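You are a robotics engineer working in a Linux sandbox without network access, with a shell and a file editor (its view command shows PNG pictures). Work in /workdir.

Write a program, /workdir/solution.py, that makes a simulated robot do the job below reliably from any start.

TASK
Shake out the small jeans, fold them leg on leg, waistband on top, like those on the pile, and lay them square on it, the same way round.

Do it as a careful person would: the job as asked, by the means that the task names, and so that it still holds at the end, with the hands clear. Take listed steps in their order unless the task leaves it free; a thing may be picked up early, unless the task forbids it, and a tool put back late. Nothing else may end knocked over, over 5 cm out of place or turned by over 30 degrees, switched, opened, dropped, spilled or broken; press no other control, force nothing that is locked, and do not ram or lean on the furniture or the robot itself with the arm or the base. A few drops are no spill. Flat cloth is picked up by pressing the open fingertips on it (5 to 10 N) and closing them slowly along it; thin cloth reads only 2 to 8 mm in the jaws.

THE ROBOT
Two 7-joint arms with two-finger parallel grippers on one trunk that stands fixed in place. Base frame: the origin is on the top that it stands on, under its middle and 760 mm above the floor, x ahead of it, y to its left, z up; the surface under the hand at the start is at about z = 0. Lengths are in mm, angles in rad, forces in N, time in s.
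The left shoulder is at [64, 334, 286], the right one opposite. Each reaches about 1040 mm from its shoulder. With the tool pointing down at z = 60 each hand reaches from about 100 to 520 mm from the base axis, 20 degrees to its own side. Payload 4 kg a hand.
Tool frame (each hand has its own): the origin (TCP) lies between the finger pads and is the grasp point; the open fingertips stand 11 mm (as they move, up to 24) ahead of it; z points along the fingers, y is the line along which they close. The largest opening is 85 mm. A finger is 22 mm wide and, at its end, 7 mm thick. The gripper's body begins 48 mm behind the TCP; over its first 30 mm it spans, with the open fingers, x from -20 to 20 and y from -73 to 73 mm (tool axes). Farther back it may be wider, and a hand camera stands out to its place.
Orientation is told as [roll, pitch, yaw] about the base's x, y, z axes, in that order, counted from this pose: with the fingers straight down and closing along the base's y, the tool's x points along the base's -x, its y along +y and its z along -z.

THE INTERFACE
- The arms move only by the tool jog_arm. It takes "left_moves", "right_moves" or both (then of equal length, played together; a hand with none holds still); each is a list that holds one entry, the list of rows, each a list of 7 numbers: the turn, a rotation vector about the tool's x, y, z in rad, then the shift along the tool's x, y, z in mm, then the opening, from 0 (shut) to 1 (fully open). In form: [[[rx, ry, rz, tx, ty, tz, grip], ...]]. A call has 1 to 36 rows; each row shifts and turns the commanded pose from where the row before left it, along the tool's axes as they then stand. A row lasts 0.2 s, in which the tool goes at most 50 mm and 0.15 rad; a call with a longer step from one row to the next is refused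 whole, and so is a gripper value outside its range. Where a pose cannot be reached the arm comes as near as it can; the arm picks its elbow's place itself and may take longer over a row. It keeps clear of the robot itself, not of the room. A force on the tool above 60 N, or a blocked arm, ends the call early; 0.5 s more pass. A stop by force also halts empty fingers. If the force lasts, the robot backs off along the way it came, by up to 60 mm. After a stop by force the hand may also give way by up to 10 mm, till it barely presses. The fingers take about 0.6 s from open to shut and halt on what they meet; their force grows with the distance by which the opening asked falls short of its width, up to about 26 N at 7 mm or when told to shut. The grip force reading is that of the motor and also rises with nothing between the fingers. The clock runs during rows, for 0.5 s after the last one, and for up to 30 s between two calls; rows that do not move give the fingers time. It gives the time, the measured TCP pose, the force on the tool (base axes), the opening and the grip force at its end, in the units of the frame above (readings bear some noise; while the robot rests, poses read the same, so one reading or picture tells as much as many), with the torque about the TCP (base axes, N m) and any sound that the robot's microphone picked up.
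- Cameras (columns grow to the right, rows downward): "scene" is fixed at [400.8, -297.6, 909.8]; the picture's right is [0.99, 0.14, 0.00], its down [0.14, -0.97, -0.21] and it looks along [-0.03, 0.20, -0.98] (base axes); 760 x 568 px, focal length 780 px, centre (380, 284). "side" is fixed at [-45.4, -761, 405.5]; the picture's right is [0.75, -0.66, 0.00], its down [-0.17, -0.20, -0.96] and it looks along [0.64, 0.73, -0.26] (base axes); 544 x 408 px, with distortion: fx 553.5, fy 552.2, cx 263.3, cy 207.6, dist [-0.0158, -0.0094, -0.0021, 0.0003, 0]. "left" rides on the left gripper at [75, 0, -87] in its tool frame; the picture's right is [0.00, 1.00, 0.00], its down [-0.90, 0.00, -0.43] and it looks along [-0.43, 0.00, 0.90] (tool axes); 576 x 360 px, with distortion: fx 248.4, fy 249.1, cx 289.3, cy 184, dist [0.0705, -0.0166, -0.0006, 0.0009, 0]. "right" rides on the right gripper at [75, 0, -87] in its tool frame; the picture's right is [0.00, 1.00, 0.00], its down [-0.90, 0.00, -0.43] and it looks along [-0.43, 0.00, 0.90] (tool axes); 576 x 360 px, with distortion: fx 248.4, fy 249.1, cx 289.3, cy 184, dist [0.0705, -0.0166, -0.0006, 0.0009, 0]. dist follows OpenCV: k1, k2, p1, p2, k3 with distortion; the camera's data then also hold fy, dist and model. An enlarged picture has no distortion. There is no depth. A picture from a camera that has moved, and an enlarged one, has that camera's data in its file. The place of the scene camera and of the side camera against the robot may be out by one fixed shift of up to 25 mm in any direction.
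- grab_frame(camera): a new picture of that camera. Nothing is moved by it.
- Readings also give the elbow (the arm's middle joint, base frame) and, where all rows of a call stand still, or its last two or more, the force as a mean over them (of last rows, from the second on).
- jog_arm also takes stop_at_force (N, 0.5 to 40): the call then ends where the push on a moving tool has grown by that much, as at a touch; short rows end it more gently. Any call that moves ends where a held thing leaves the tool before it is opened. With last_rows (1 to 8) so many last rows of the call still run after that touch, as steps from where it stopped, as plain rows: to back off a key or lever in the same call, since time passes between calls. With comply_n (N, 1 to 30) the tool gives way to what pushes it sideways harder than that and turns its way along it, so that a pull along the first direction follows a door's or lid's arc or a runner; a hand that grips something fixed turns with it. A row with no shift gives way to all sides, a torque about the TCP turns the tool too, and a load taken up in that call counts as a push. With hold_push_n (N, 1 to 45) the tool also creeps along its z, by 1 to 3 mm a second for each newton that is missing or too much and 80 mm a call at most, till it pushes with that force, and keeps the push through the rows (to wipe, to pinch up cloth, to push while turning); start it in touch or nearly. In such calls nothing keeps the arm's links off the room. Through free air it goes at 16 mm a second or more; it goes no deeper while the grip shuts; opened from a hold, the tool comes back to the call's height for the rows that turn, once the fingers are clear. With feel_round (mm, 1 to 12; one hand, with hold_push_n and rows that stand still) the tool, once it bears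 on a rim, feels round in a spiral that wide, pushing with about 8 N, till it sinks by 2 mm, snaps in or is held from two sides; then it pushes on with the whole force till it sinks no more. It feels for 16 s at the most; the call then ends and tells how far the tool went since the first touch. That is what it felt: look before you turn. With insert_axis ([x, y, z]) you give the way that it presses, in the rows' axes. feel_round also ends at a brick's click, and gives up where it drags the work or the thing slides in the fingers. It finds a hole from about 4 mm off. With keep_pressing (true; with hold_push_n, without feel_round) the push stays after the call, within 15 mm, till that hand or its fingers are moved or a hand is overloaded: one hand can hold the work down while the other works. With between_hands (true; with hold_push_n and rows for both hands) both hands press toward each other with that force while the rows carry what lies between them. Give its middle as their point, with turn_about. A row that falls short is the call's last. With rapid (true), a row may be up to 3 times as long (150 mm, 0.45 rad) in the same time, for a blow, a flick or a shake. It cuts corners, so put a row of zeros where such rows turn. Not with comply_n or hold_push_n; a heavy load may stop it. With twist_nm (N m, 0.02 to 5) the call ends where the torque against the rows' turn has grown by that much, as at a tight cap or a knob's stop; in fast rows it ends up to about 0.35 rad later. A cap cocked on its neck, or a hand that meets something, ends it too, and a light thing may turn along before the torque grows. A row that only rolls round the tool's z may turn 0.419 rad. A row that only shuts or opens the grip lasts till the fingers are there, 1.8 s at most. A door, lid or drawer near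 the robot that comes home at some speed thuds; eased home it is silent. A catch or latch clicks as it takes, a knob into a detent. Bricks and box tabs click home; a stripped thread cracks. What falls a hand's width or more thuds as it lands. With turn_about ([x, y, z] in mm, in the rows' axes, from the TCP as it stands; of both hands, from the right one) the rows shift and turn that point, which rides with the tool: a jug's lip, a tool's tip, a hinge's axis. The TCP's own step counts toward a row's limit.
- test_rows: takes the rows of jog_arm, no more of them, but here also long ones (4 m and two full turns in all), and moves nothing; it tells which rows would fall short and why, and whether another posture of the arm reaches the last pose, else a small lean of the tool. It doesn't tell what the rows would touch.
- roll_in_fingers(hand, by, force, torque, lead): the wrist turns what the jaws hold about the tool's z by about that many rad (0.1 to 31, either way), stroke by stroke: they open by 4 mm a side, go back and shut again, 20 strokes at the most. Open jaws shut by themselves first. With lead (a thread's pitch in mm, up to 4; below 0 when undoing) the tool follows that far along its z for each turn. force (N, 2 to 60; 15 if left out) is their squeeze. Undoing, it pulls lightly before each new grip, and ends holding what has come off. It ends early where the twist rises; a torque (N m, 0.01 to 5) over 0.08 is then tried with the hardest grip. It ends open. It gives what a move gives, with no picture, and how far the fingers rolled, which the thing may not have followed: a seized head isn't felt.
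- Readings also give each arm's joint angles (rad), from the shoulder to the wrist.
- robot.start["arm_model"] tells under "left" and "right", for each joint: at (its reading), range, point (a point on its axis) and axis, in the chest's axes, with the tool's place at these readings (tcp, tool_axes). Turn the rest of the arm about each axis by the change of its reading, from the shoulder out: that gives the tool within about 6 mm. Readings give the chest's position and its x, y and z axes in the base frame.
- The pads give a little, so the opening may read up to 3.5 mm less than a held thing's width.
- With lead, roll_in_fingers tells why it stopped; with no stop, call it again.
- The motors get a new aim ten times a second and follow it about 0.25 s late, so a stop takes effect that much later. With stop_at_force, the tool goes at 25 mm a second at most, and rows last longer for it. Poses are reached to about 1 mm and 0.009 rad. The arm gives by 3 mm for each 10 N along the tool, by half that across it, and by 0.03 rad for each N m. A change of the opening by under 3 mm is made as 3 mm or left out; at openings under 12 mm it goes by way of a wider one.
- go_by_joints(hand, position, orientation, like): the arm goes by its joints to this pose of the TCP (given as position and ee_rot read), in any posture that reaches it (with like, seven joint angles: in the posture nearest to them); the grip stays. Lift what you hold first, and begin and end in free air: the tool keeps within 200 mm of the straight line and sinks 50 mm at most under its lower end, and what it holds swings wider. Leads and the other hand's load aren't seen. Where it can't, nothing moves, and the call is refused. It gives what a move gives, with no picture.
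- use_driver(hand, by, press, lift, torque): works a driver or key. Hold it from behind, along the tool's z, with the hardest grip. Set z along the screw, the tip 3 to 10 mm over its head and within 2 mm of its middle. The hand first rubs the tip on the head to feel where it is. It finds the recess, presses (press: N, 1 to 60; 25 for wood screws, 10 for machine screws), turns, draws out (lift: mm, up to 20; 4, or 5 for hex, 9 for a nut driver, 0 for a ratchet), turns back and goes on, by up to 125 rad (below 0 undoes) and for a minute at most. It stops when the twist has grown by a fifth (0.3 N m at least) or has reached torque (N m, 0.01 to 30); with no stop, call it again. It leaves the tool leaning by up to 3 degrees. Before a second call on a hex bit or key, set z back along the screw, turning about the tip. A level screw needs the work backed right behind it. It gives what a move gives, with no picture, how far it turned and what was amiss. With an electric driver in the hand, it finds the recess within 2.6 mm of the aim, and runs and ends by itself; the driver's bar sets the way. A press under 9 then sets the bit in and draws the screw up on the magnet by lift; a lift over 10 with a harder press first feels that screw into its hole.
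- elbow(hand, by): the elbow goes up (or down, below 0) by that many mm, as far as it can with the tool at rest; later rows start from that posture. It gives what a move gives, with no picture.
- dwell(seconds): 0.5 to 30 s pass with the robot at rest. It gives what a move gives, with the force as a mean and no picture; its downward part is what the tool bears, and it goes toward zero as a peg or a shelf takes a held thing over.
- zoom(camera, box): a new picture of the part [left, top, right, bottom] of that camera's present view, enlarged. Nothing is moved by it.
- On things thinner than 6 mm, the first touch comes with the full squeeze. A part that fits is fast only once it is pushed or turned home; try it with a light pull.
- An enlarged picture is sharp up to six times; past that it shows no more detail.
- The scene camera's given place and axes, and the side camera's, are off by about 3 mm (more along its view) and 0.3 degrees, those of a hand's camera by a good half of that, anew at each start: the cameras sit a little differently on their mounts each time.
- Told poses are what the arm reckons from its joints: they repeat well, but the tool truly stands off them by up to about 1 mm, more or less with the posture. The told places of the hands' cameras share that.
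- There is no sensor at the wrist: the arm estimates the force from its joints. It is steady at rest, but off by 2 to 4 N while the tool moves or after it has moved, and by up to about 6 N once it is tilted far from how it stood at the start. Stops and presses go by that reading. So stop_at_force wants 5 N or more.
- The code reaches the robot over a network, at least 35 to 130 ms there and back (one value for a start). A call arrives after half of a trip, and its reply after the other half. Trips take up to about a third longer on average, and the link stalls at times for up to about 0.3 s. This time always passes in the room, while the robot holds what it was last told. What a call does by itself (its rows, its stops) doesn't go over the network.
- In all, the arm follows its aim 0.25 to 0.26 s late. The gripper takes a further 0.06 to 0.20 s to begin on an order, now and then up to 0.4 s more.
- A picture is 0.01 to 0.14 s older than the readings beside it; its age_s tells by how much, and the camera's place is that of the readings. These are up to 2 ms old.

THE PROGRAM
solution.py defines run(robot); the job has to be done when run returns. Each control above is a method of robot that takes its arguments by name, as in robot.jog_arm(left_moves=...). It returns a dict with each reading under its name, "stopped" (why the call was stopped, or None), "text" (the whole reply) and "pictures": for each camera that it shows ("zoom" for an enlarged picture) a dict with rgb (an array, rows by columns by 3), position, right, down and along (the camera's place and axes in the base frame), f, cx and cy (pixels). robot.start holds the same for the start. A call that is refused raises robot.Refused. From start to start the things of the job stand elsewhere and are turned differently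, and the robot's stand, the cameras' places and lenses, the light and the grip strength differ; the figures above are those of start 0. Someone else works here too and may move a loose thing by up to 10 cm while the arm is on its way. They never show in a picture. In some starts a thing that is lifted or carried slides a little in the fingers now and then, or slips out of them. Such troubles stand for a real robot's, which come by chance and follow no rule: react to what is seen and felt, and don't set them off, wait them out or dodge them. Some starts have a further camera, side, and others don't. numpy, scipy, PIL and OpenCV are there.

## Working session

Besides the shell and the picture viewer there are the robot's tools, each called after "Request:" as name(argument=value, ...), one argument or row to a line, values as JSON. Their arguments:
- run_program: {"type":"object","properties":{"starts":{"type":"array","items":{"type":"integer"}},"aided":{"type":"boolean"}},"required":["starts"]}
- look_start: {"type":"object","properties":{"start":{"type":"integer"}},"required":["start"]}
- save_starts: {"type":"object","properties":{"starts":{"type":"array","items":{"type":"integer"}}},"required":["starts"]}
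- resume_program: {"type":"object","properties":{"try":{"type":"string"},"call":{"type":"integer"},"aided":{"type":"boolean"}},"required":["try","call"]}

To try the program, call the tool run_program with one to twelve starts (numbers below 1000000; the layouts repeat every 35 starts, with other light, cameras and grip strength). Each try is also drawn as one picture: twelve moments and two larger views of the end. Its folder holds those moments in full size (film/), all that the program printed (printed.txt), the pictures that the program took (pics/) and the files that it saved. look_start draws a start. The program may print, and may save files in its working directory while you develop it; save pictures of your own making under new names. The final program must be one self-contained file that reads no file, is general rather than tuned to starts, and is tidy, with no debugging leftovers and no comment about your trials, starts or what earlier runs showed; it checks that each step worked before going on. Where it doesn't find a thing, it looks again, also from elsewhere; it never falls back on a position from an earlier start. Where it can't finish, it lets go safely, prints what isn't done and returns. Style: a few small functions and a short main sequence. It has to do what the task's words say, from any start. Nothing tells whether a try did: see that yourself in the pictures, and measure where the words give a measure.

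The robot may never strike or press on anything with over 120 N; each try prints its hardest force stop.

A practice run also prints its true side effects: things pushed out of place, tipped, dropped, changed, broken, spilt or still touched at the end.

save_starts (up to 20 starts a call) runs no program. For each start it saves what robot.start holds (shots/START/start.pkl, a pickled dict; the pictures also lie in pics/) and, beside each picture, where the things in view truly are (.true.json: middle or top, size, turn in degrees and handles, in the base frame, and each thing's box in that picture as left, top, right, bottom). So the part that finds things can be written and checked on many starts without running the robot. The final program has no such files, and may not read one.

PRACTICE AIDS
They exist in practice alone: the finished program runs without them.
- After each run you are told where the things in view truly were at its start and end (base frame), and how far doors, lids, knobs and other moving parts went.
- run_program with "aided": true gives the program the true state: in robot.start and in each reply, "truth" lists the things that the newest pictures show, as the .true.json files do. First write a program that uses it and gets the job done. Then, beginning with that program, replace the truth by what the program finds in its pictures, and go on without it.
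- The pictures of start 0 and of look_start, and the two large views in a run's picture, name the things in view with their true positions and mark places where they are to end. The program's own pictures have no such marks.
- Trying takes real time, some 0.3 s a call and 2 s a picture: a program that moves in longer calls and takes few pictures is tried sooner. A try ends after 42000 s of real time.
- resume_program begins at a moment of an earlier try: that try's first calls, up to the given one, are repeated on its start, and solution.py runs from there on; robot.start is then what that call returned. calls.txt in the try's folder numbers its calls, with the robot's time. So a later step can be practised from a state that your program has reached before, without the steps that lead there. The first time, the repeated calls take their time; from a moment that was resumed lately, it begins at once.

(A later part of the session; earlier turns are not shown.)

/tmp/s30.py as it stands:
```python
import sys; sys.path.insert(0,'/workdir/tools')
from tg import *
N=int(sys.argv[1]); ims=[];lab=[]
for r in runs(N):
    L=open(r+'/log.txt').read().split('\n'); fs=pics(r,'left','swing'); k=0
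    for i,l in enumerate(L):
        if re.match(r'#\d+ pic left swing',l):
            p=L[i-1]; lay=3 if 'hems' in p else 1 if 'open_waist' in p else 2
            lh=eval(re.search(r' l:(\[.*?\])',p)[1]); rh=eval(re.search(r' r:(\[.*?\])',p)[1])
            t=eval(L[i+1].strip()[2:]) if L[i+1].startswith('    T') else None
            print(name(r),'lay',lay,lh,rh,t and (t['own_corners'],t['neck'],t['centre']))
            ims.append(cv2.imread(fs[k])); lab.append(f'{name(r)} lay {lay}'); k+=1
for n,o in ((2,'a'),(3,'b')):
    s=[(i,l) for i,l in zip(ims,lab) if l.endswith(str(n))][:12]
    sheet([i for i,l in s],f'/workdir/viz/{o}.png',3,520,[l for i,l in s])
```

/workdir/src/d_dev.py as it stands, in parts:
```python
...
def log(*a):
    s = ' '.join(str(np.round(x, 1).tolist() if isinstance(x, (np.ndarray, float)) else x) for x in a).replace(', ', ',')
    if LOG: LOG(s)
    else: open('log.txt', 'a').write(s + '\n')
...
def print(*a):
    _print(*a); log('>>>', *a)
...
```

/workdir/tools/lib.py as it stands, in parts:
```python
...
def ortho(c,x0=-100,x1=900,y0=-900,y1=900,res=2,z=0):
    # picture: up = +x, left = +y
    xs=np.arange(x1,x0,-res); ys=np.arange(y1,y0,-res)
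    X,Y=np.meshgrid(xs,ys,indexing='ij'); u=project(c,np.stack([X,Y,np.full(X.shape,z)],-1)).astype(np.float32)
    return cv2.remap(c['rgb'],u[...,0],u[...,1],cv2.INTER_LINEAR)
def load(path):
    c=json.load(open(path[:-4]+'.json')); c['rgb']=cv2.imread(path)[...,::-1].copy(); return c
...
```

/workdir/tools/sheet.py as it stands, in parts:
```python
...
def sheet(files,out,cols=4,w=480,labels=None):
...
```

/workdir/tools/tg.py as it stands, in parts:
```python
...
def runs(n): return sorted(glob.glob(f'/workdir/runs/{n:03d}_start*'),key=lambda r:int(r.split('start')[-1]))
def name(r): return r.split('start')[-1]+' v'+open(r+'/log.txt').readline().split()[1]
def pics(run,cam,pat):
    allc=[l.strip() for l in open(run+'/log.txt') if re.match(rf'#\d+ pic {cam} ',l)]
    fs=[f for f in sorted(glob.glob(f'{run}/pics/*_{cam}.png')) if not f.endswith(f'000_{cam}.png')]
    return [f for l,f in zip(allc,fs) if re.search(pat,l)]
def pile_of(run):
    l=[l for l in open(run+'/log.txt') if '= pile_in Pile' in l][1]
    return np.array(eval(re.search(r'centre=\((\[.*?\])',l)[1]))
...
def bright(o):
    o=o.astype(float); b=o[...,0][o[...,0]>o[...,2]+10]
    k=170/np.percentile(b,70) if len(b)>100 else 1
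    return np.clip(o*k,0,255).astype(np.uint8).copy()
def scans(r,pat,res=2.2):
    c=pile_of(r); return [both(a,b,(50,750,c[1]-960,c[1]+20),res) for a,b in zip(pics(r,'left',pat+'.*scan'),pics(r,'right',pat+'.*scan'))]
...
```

View /workdir/viz/a.png

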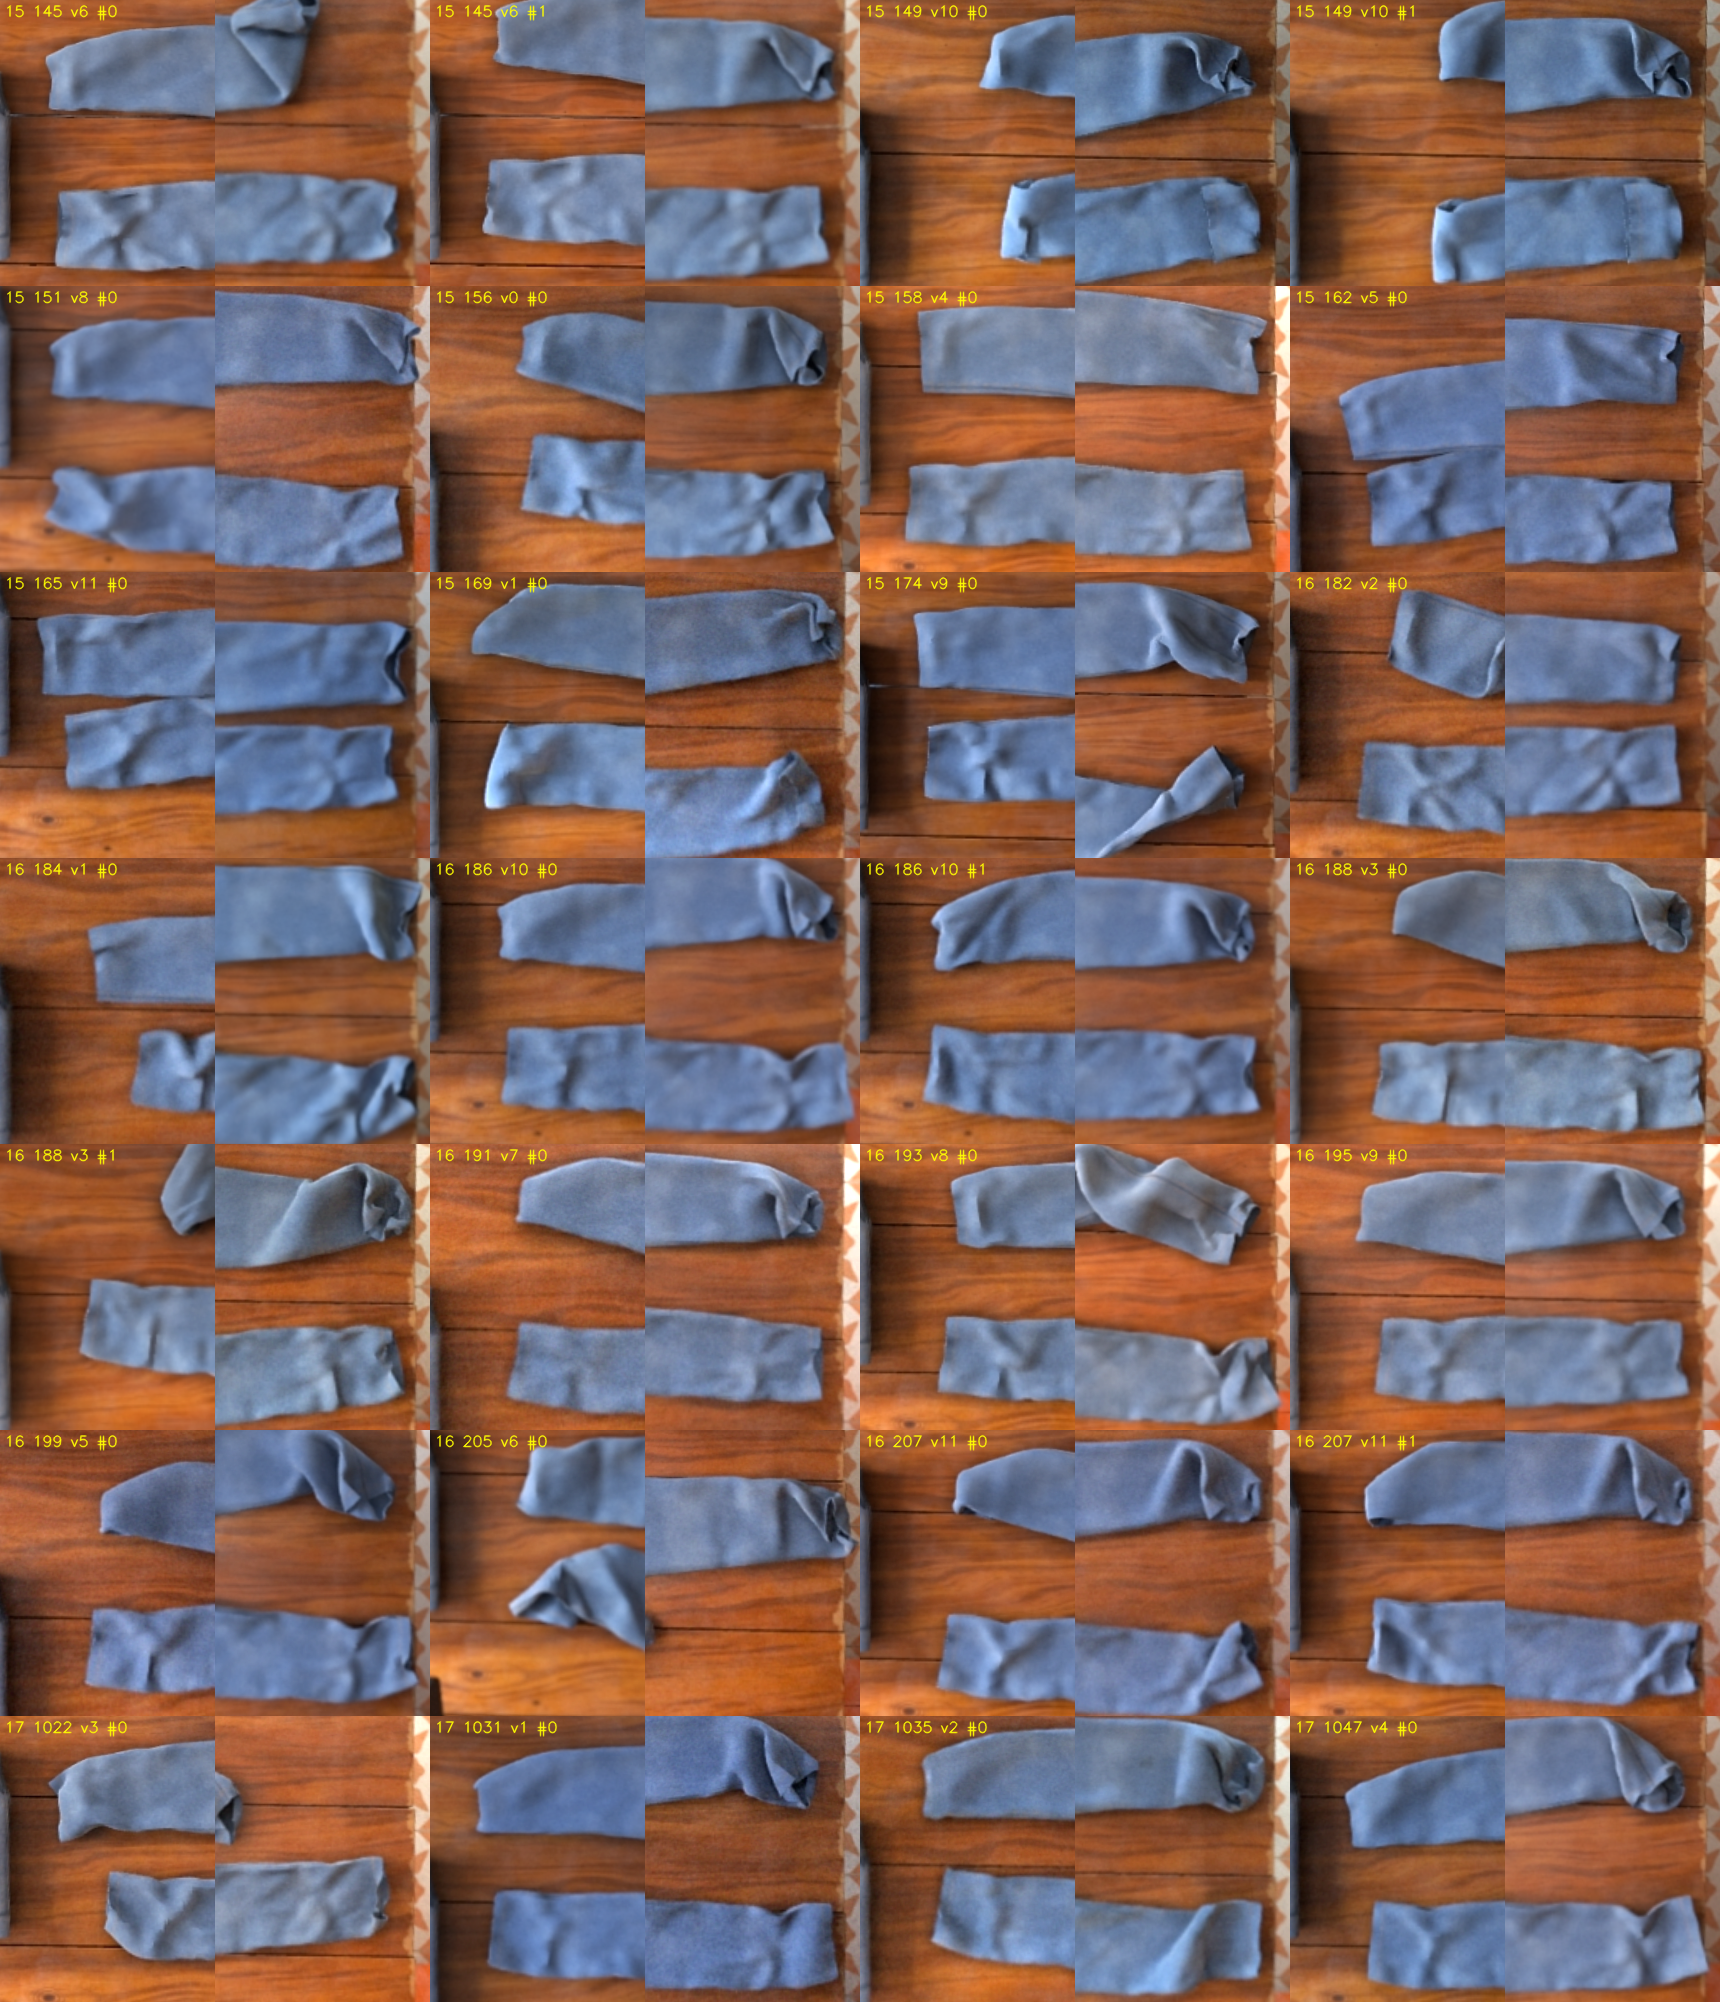

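```bash
cd /workdir; cat > /tmp/s45.py <<'E'
import sys; sys.path.insert(0,'/workdir/tools')
from tg import *
ims=[];lab=[]
for N in map(int,sys.argv[1:]):
  for r in runs(N):
    c=pile_of(r); T=open(r+'/log.txt').read()
    a=pics(r,'left','find_tail'); b=pics(r,'right','find_waist.*scan'); d=pics(r,'left','find_hems.*scan')
    m=re.search(r"= find_tail \{'left':\(\((\[.*?\])",T)
    if not (a and b and d and m): continue
    e=eval(m[1])
    oa=ortho(load(a[0]),e[0]-130,e[0]+130,e[1]-220,e[1]+60,1.2,5); ob=ortho(load(b[0]),400,660,c[1]-880,c[1]-600,1.2,5); od=ortho(load(d[0]),360,620,c[1]-380,c[1]-100,1.2,5)
    ims.append(np.hstack([bright(o[...,::-1]) for o in (oa,ob,od)])); lab.append(f'{N} '+name(r)+' '+(re.search(r"TAIL': (\(.*?\))",T) or [0,''])[1])
print(len(ims))
sheet(ims,'/workdir/viz/a.png',3,650,lab)
E
sed -i 's/def sheet(ims,out,cols,w,lab/def sheet(ims,out,cols,w,lab/' tools/sheet.py; cat tools/sheet.py; python3 /tmp/s45.py 15 16 17
```

```text
import cv2,numpy as np,sys,os
def sheet(files,out,cols=4,w=480,labels=None):
    ims=[]
    for i,f in enumerate(files):
        im=cv2.imread(f) if isinstance(f,str) else f
        if im is None: im=np.zeros((300,400,3),np.uint8)
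        h=int(im.shape[0]*w/im.shape[1]); im=cv2.resize(im,(w,h),interpolation=cv2.INTER_AREA)
        lab=labels[i] if labels else (f if isinstance(f,str) else '')
        cv2.putText(im,str(lab)[-40:],(4,16),0,0.5,(0,255,255),1,cv2.LINE_AA)
        ims.append(im)
    H=max(i.shape[0] for i in ims)
    ims=[cv2.copyMakeBorder(i,0,H-i.shape[0],0,0,0) for i in ims]
    while len(ims)%cols: ims.append(np.zeros_like(ims[0]))
    cv2.imwrite(out,np.vstack([np.hstack(ims[i:i+cols]) for i in range(0,len(ims),cols)]))
if __name__=='__main__':
    sheet(sys.argv[4:],sys.argv[1],int(sys.argv[2]),int(sys.argv[3]))
24
```

View /workdir/viz/a.png

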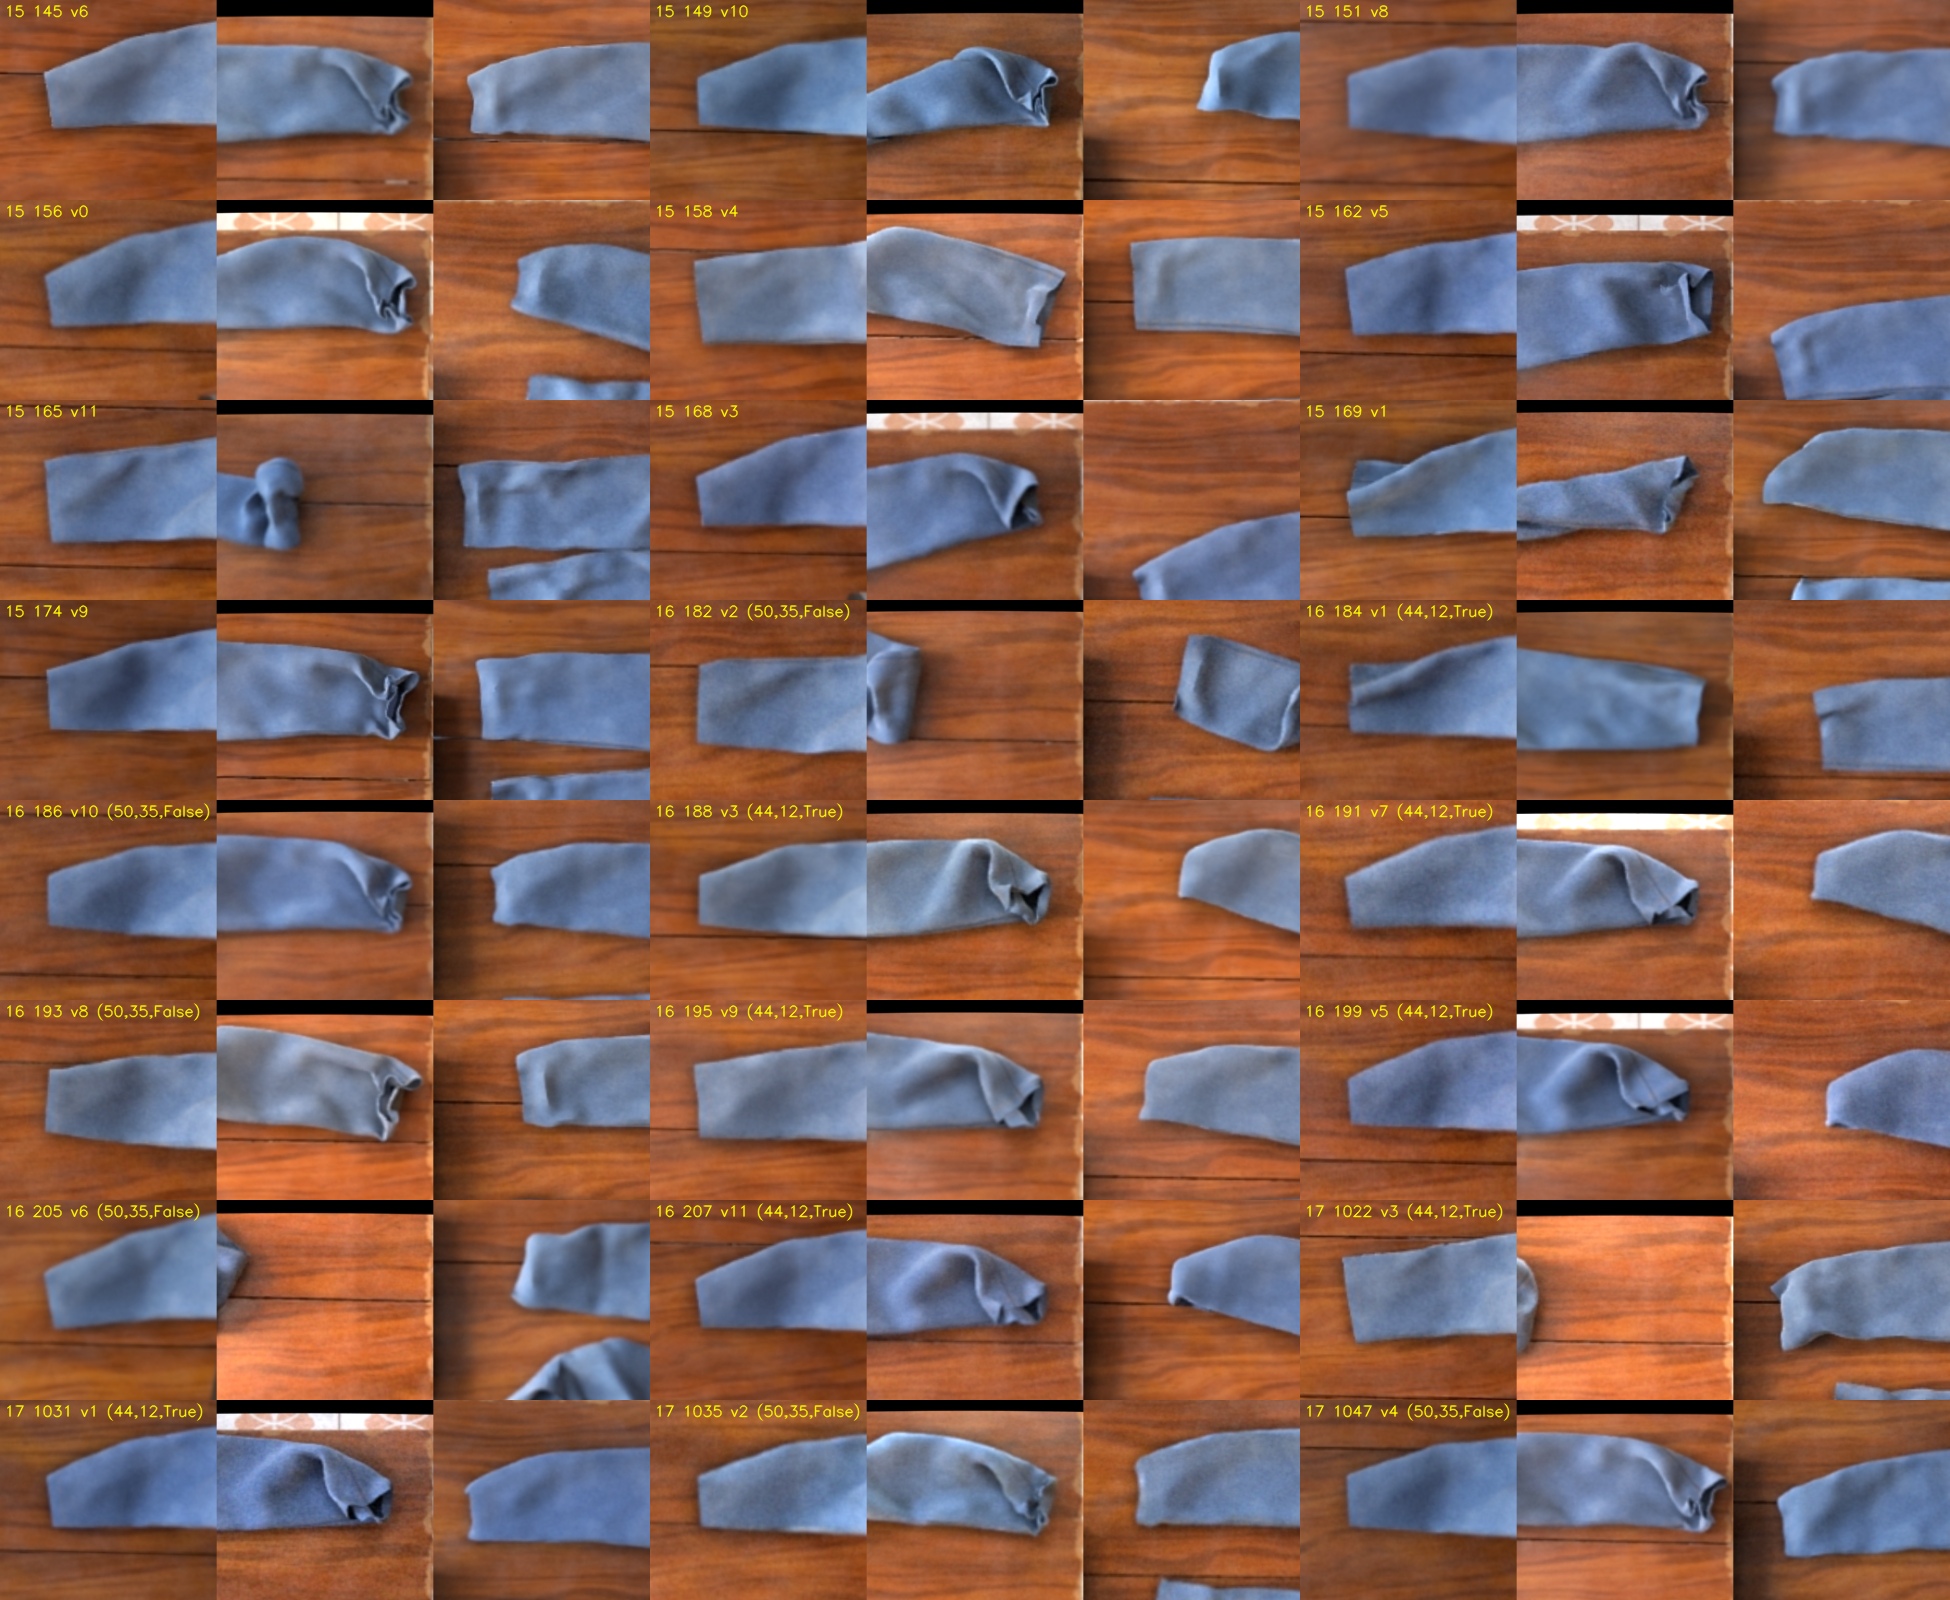

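```bash
cd /workdir; python3 /tmp/s30.py 16 | grep 'lay 1'; grep -E '^#' runs/017_start1031/log.txt | sed -n 1,45p | cut -c1-260 | sed -E 's/ E\[[^]]*\] q\[[^]]*\]//g'; ls runs | sed 's/_start.*//' | uniq -c
```

```text
182 v2 lay 1 [529, 8, 665] [271, 8, 665] ([[238, -17, 651], [544, 26, 635], [477, 81, 99], [263, -6, 78]], [382, -5, 67], [389, -2, 400])
184 v1 lay 1 [530, 307, 679] [271, 306, 680] ([[208, 297, 678], [549, 333, 685], [511, 333, 97], [274, 304, 84]], [389, 292, 68], [395, 299, 395])
186 v10 lay 1 [530, 259, 665] [270, 257, 665] ([[230, 232, 654], [537, 260, 664], [491, 309, 59], [253, 275, 73]], [370, 260, 51], [389, 260, 396])
188 v3 lay 1 [530, 255, 680] [270, 255, 680] ([[215, 260, 688], [543, 287, 636], [488, 326, 58], [264, 273, 83]], [372, 272, 57], [393, 265, 397])
191 v7 lay 1 [529, 254, 681] [270, 253, 680] ([[215, 236, 684], [519, 290, 644], [484, 286, 87], [250, 260, 88]], [362, 236, 64], [387, 246, 398])
193 v8 lay 1 [529, 305, 665] [270, 306, 665] ([[219, 279, 666], [534, 319, 634], [501, 316, 54], [251, 306, 76]], [371, 288, 53], [390, 303, 399])
195 v9 lay 1 [531, 207, 679] [270, 207, 680] ([[216, 186, 670], [532, 246, 658], [460, 309, 81], [255, 243, 77]], [371, 227, 56], [386, 217, 389])
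196 v0 lay 1 [530, 156, 665] [269, 155, 665] ([[532, 150, 662], [348, 143, 383], [152, 24, 356], [298, 157, 216]], [225, 105, 276], [349, 125, 473])
197 v4 lay 1 [525, 207, 665] [266, 206, 664] ([[211, 185, 670], [535, 225, 651], [465, 259, 87], [272, 178, 78]], [390, 163, 66], [389, 192, 399])
199 v5 lay 1 [528, 257, 680] [269, 257, 679] ([[216, 229, 693], [521, 292, 637], [488, 327, 100], [258, 273, 88]], [374, 263, 72], [392, 254, 398])
205 v6 lay 1 [530, -46, 665] [270, -48, 664] ([[221, -77, 656], [543, -49, 659], [489, -23, 60], [245, -41, 79]], [359, -57, 56], [381, -49, 402])
207 v11 lay 1 [529, 205, 680] [271, 205, 680] ([[229, 179, 669], [526, 240, 635], [466, 224, 63], [228, 185, 86]], [345, 172, 62], [379, 192, 394])
#1 [7.5/14] park.swing s0 l:[394,330,451] w85.3 F[0,-2,-2] L[10,0] Y0 r:[478,-260,261] w85.3 F[0,0,0] L[0,0] Y180 
#2 [15.2/28] park.swing s0 l:[394,330,450] w85.3 F[0,-2,-2] L[10,0] Y0 r:[394,-330,451] w85.3 F[1,2,-3] L[10,0] Y0 
#3 pic left find_pile
#4 [18.2/38] find_pile.swing s0 l:[284,419,360] w85.3 F[-2,-1,1] L[10,0] Y-0 r:[394,-330,450] w85.3 F[1,2,-3] L[10,0] Y0 
#5 pic left find_pile
#6 [22.6/49] open_waist.find_loose_end.scan.swing s0 l:[379,167,450] w85.3 F[-1,-2,-2] L[10,0] Y-0 r:[394,-330,450] w85.3 F[1,2,-3] L[10,0] Y0 
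#7 [23.5/51] open_waist.find_loose_end.scan.swing s0 l:[379,167,450] w85.3 F[-1,-2,-2] L[10,0] Y-0 r:[379,-323,450] w85.3 F[2,1,-2] L[10,0] Y0 
#8 pic left open_waist.find_loose_end.scan
#9 pic right open_waist.find_loose_end.scan
#10 [26.1/58] open_waist.find_loose_end.scan.swing s0 l:[467,167,450] w85.3 F[-2,0,-1] L[10,0] Y0 r:[379,-323,450] w85.3 F[1,1,-2] L[10,0] Y0 
#11 [27.5/61] open_waist.find_loose_end.scan.swing s0 l:[466,167,450] w85.3 F[-2,0,-1] L[10,0] Y0 r:[467,-323,449] w85.3 F[0,1,0] L[10,0] Y0 
#12 pic left open_waist.find_loose_end.scan
#13 pic right open_waist.find_loose_end.scan
#14 [30.5/71] open_waist.find_loose_end.swing s0 l:[394,330,450] w85.3 F[0,0,1] L[10,0] Y-0 r:[466,-323,450] w85.3 F[0,1,0] L[10,0] Y0 
#15 pic left open_waist.find_loose_end
#16 [32.4/79] open_waist.pinch.touch.move s0 l:[394,330,450] w85.3 F[-1,0,1] L[10,0] Y-0 r:[530,-211,116] w60.3 F[1,2,0] L[0,0] Y11 
#17 [33.6/106] open_waist.pinch.touch.move s0 l:[394,330,450] w85.3 F[0,0,1] L[10,0] Y-0 r:[531,-214,10] w60.9 F[0,0,0] L[0,0] Y11 
#18 [35.8/179] open_waist.pinch.touch.rest s0 l:[394,330,450] w85.3 F[-1,0,1] L[10,0] Y-0 r:[531,-214,5] w60.0 F[-2,1,6] L[0,1] Y11 
#19 [38.9/292] open_waist.pinch s0 l:[394,330,450] w85.3 F[-1,0,1] L[10,0] Y-0 r:[533,-212,11] w9.6 F[2,2,6] L[0,0] Y11 
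#20 [39.7/325] open_waist.move s0 l:[394,330,450] w85.3 F[-1,0,0] L[10,0] Y0 r:[531,-214,41] w8.7 F[0,1,-3] L[0,0] Y11 
#21 [44.1/420] open_waist.move s1 l:[394,400,450] w85.3 F[-3,0,-1] L[10,0] Y-0 r:[408,63,1064] w8.7 F[-2,-2,-4] L[73,82] Y48 
#22 [45.3/445] open_waist.rest s0 l:[394,400,450] w85.3 F[-3,0,-1] L[10,0] Y-0 r:[408,63,1064] w8.7 F[-2,0,-4] L[73,82] Y48 
#23 [52.4/606] open_waist.move s7 l:[426,-119,451] w85.3 F[-1,1,0] L[15,-5] Y0 r:[411,-420,855] w8.4 F[0,-1,-8] L[61,-43] Y-0 
#24 pic left open_waist.find_tail
#25 [55.0/659] open_waist.pinch.touch.move s1 l:[402,-152,114] w44.1 F[1,-1,0] L[0,0] Y9 r:[411,-420,855] w8.4 F[0,-1,-7] L[61,-43] Y-0 
#26 [56.4/689] open_waist.pinch.touch.move s2 l:[403,-150,7] w44.4 F[1,0,2] L[0,0] Y9 r:[411,-420,855] w8.4 F[0,-1,-8] L[61,-43] Y-0 
#27 [57.8/742] open_waist.pinch.touch.rest s0 l:[403,-151,5] w44.7 F[-1,0,7] L[0,0] Y9 r:[411,-420,855] w8.4 F[0,-1,-8] L[61,-43] Y-0 
#28 [65.1/928] open_waist.pinch s0 l:[407,-169,7] w4.3 F[-2,2,7] L[0,0] Y9 r:[411,-420,855] w8.4 F[0,-1,-7] L[61,-43] Y-0 
#29 [67.1/963] open_waist.move s1 l:[406,-168,38] w2.9 F[0,-1,-2] L[0,0] Y9 r:[411,-420,855] w8.4 F[0,-1,-7] L[61,-43] Y-0 
#30 [69.4/1015] open_waist.move s0 l:[405,-109,208] w2.9 F[-1,-1,-1] L[0,0] Y9 r:[539,-232,770] w8.4 F[2,-1,-6] L[67,-24] Y0 
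#31 [73.6/1139] open_waist.shake_and_lay.shake_and_lay.move s0 l:[530,311,751] w2.9 F[-2,0,-2] L[37,-67] Y26 r:[271,312,752] w8.4 F[-1,2,-3] L[21,64] Y0 
#32 [91.4/1563] open_waist.shake_and_lay.shake_and_lay.shake s0 l:[529,310,751] w2.9 F[0,0,-1] L[37,-67] Y26 r:[270,312,751] w8.4 F[-3,2,-4] L[21,64] Y0 
#33 [94.4/1624] open_waist.shake_and_lay.shake_and_lay.flick s0 l:[529,311,751] w2.9 F[0,1,-3] L[37,-68] Y26 r:[271,312,751] w8.4 F[-3,2,-2] L[21,64] Y-0 
#34 [96.2/1659] open_waist.shake_and_lay.shake_and_lay.move s0 l:[530,257,565] w2.9 F[-2,-3,-3] L[38,-73] Y26 r:[269,257,564] w8.4 F[-1,2,-2] L[14,63] Y0 
#35 [97.5/1690] open_waist.shake_and_lay.shake_and_lay.rest s0 l:[530,258,565] w2.9 F[-1,-3,-3] L[38,-73] Y26 r:[270,257,564] w8.4 F[-2,1,-2] L[14,63] Y0 
#36 [99.3/1734] open_waist.shake_and_lay.shake_and_lay.move s0 l:[530,256,680] w2.9 F[1,-1,-3] L[38,-75] Y26 r:[270,256,681] w8.4 F[-2,1,-1] L[11,63] Y0 
#37 pic left swing
#38 [103.8/1865] open_waist.shake_and_lay.shake_and_lay.move s0 l:[528,-128,318] w2.9 F[-1,-1,-2] L[15,-32] Y4 r:[269,-130,319] w8.4 F[-1,3,-2] L[-11,25] Y0 
#39 [106.7/1925] open_waist.shake_and_lay.shake_and_lay.move s1 l:[530,-412,12] w2.9 F[0,-1,-2] L[17,-28] Y-0 r:[270,-412,12] w8.4 F[1,3,0] L[-7,10] Y-0 
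#40 [108.0/1949] open_waist.shake_and_lay.shake_and_lay.raise_elbow s0 l:[531,-412,13] w2.9 F[-2,-2,-3] L[17,-28] Y-0 r:[270,-412,12] w8.4 F[1,2,0] L[-7,10] Y-0  !!
#41 [109.3/1966] open_waist.release s0 l:[532,-414,13] w50.8 F[-2,-3,2] L[17,-28] Y-0 r:[270,-412,8] w50.5 F[2,3,-1] L[-7,10] Y-0 
#42 [111.4/1983] open_waist.release.lift_clear.move s0 l:[533,-417,112] w85.3 F[-1,-2,-2] L[18,-30] Y-0 r:[269,-410,111] w85.3 F[0,3,0] L[-7,9] Y-0 
#43 [115.9/1991] shake_out.find_waist.scan.swing s0 l:[380,167,449] w85.3 F[0,0,0] L[10,0] Y-0 r:[270,-411,121] w85.3 F[0,3,0] L[-7,9] Y-0 
#44 [119.2/1998] shake_out.find_waist.scan.swing s0 l:[380,167,450] w85.3 F[0,0,0] L[10,0] Y-0 r:[379,-323,449] w85.3 F[1,2,0] L[10,0] Y-0 
#45 pic left shake_out.find_waist.scan
      1 003
      1 004
      1 005
      6 006
     12 007
     12 008
     12 009
     12 010
     12 011
     12 012
     12 013
     12 014
     12 015
     12 016
      5 017
```

```bash
cd /workdir; cat > /tmp/s46.py <<'E'
import sys; sys.path.insert(0,'/workdir/tools')
from tg import *
ims=[];lab=[]
for N in map(int,sys.argv[1:]):
  for r in runs(N):
    for k,s in enumerate(scans(r,'find_waist')[:1]): ims.append(s[30:]); lab.append(f'{N} '+name(r)+f' #{k}')
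sheet(ims,'/workdir/viz/a.png',5,390,lab)
E
python3 /tmp/s46.py 15 16 17
```

```text
(no output)
```

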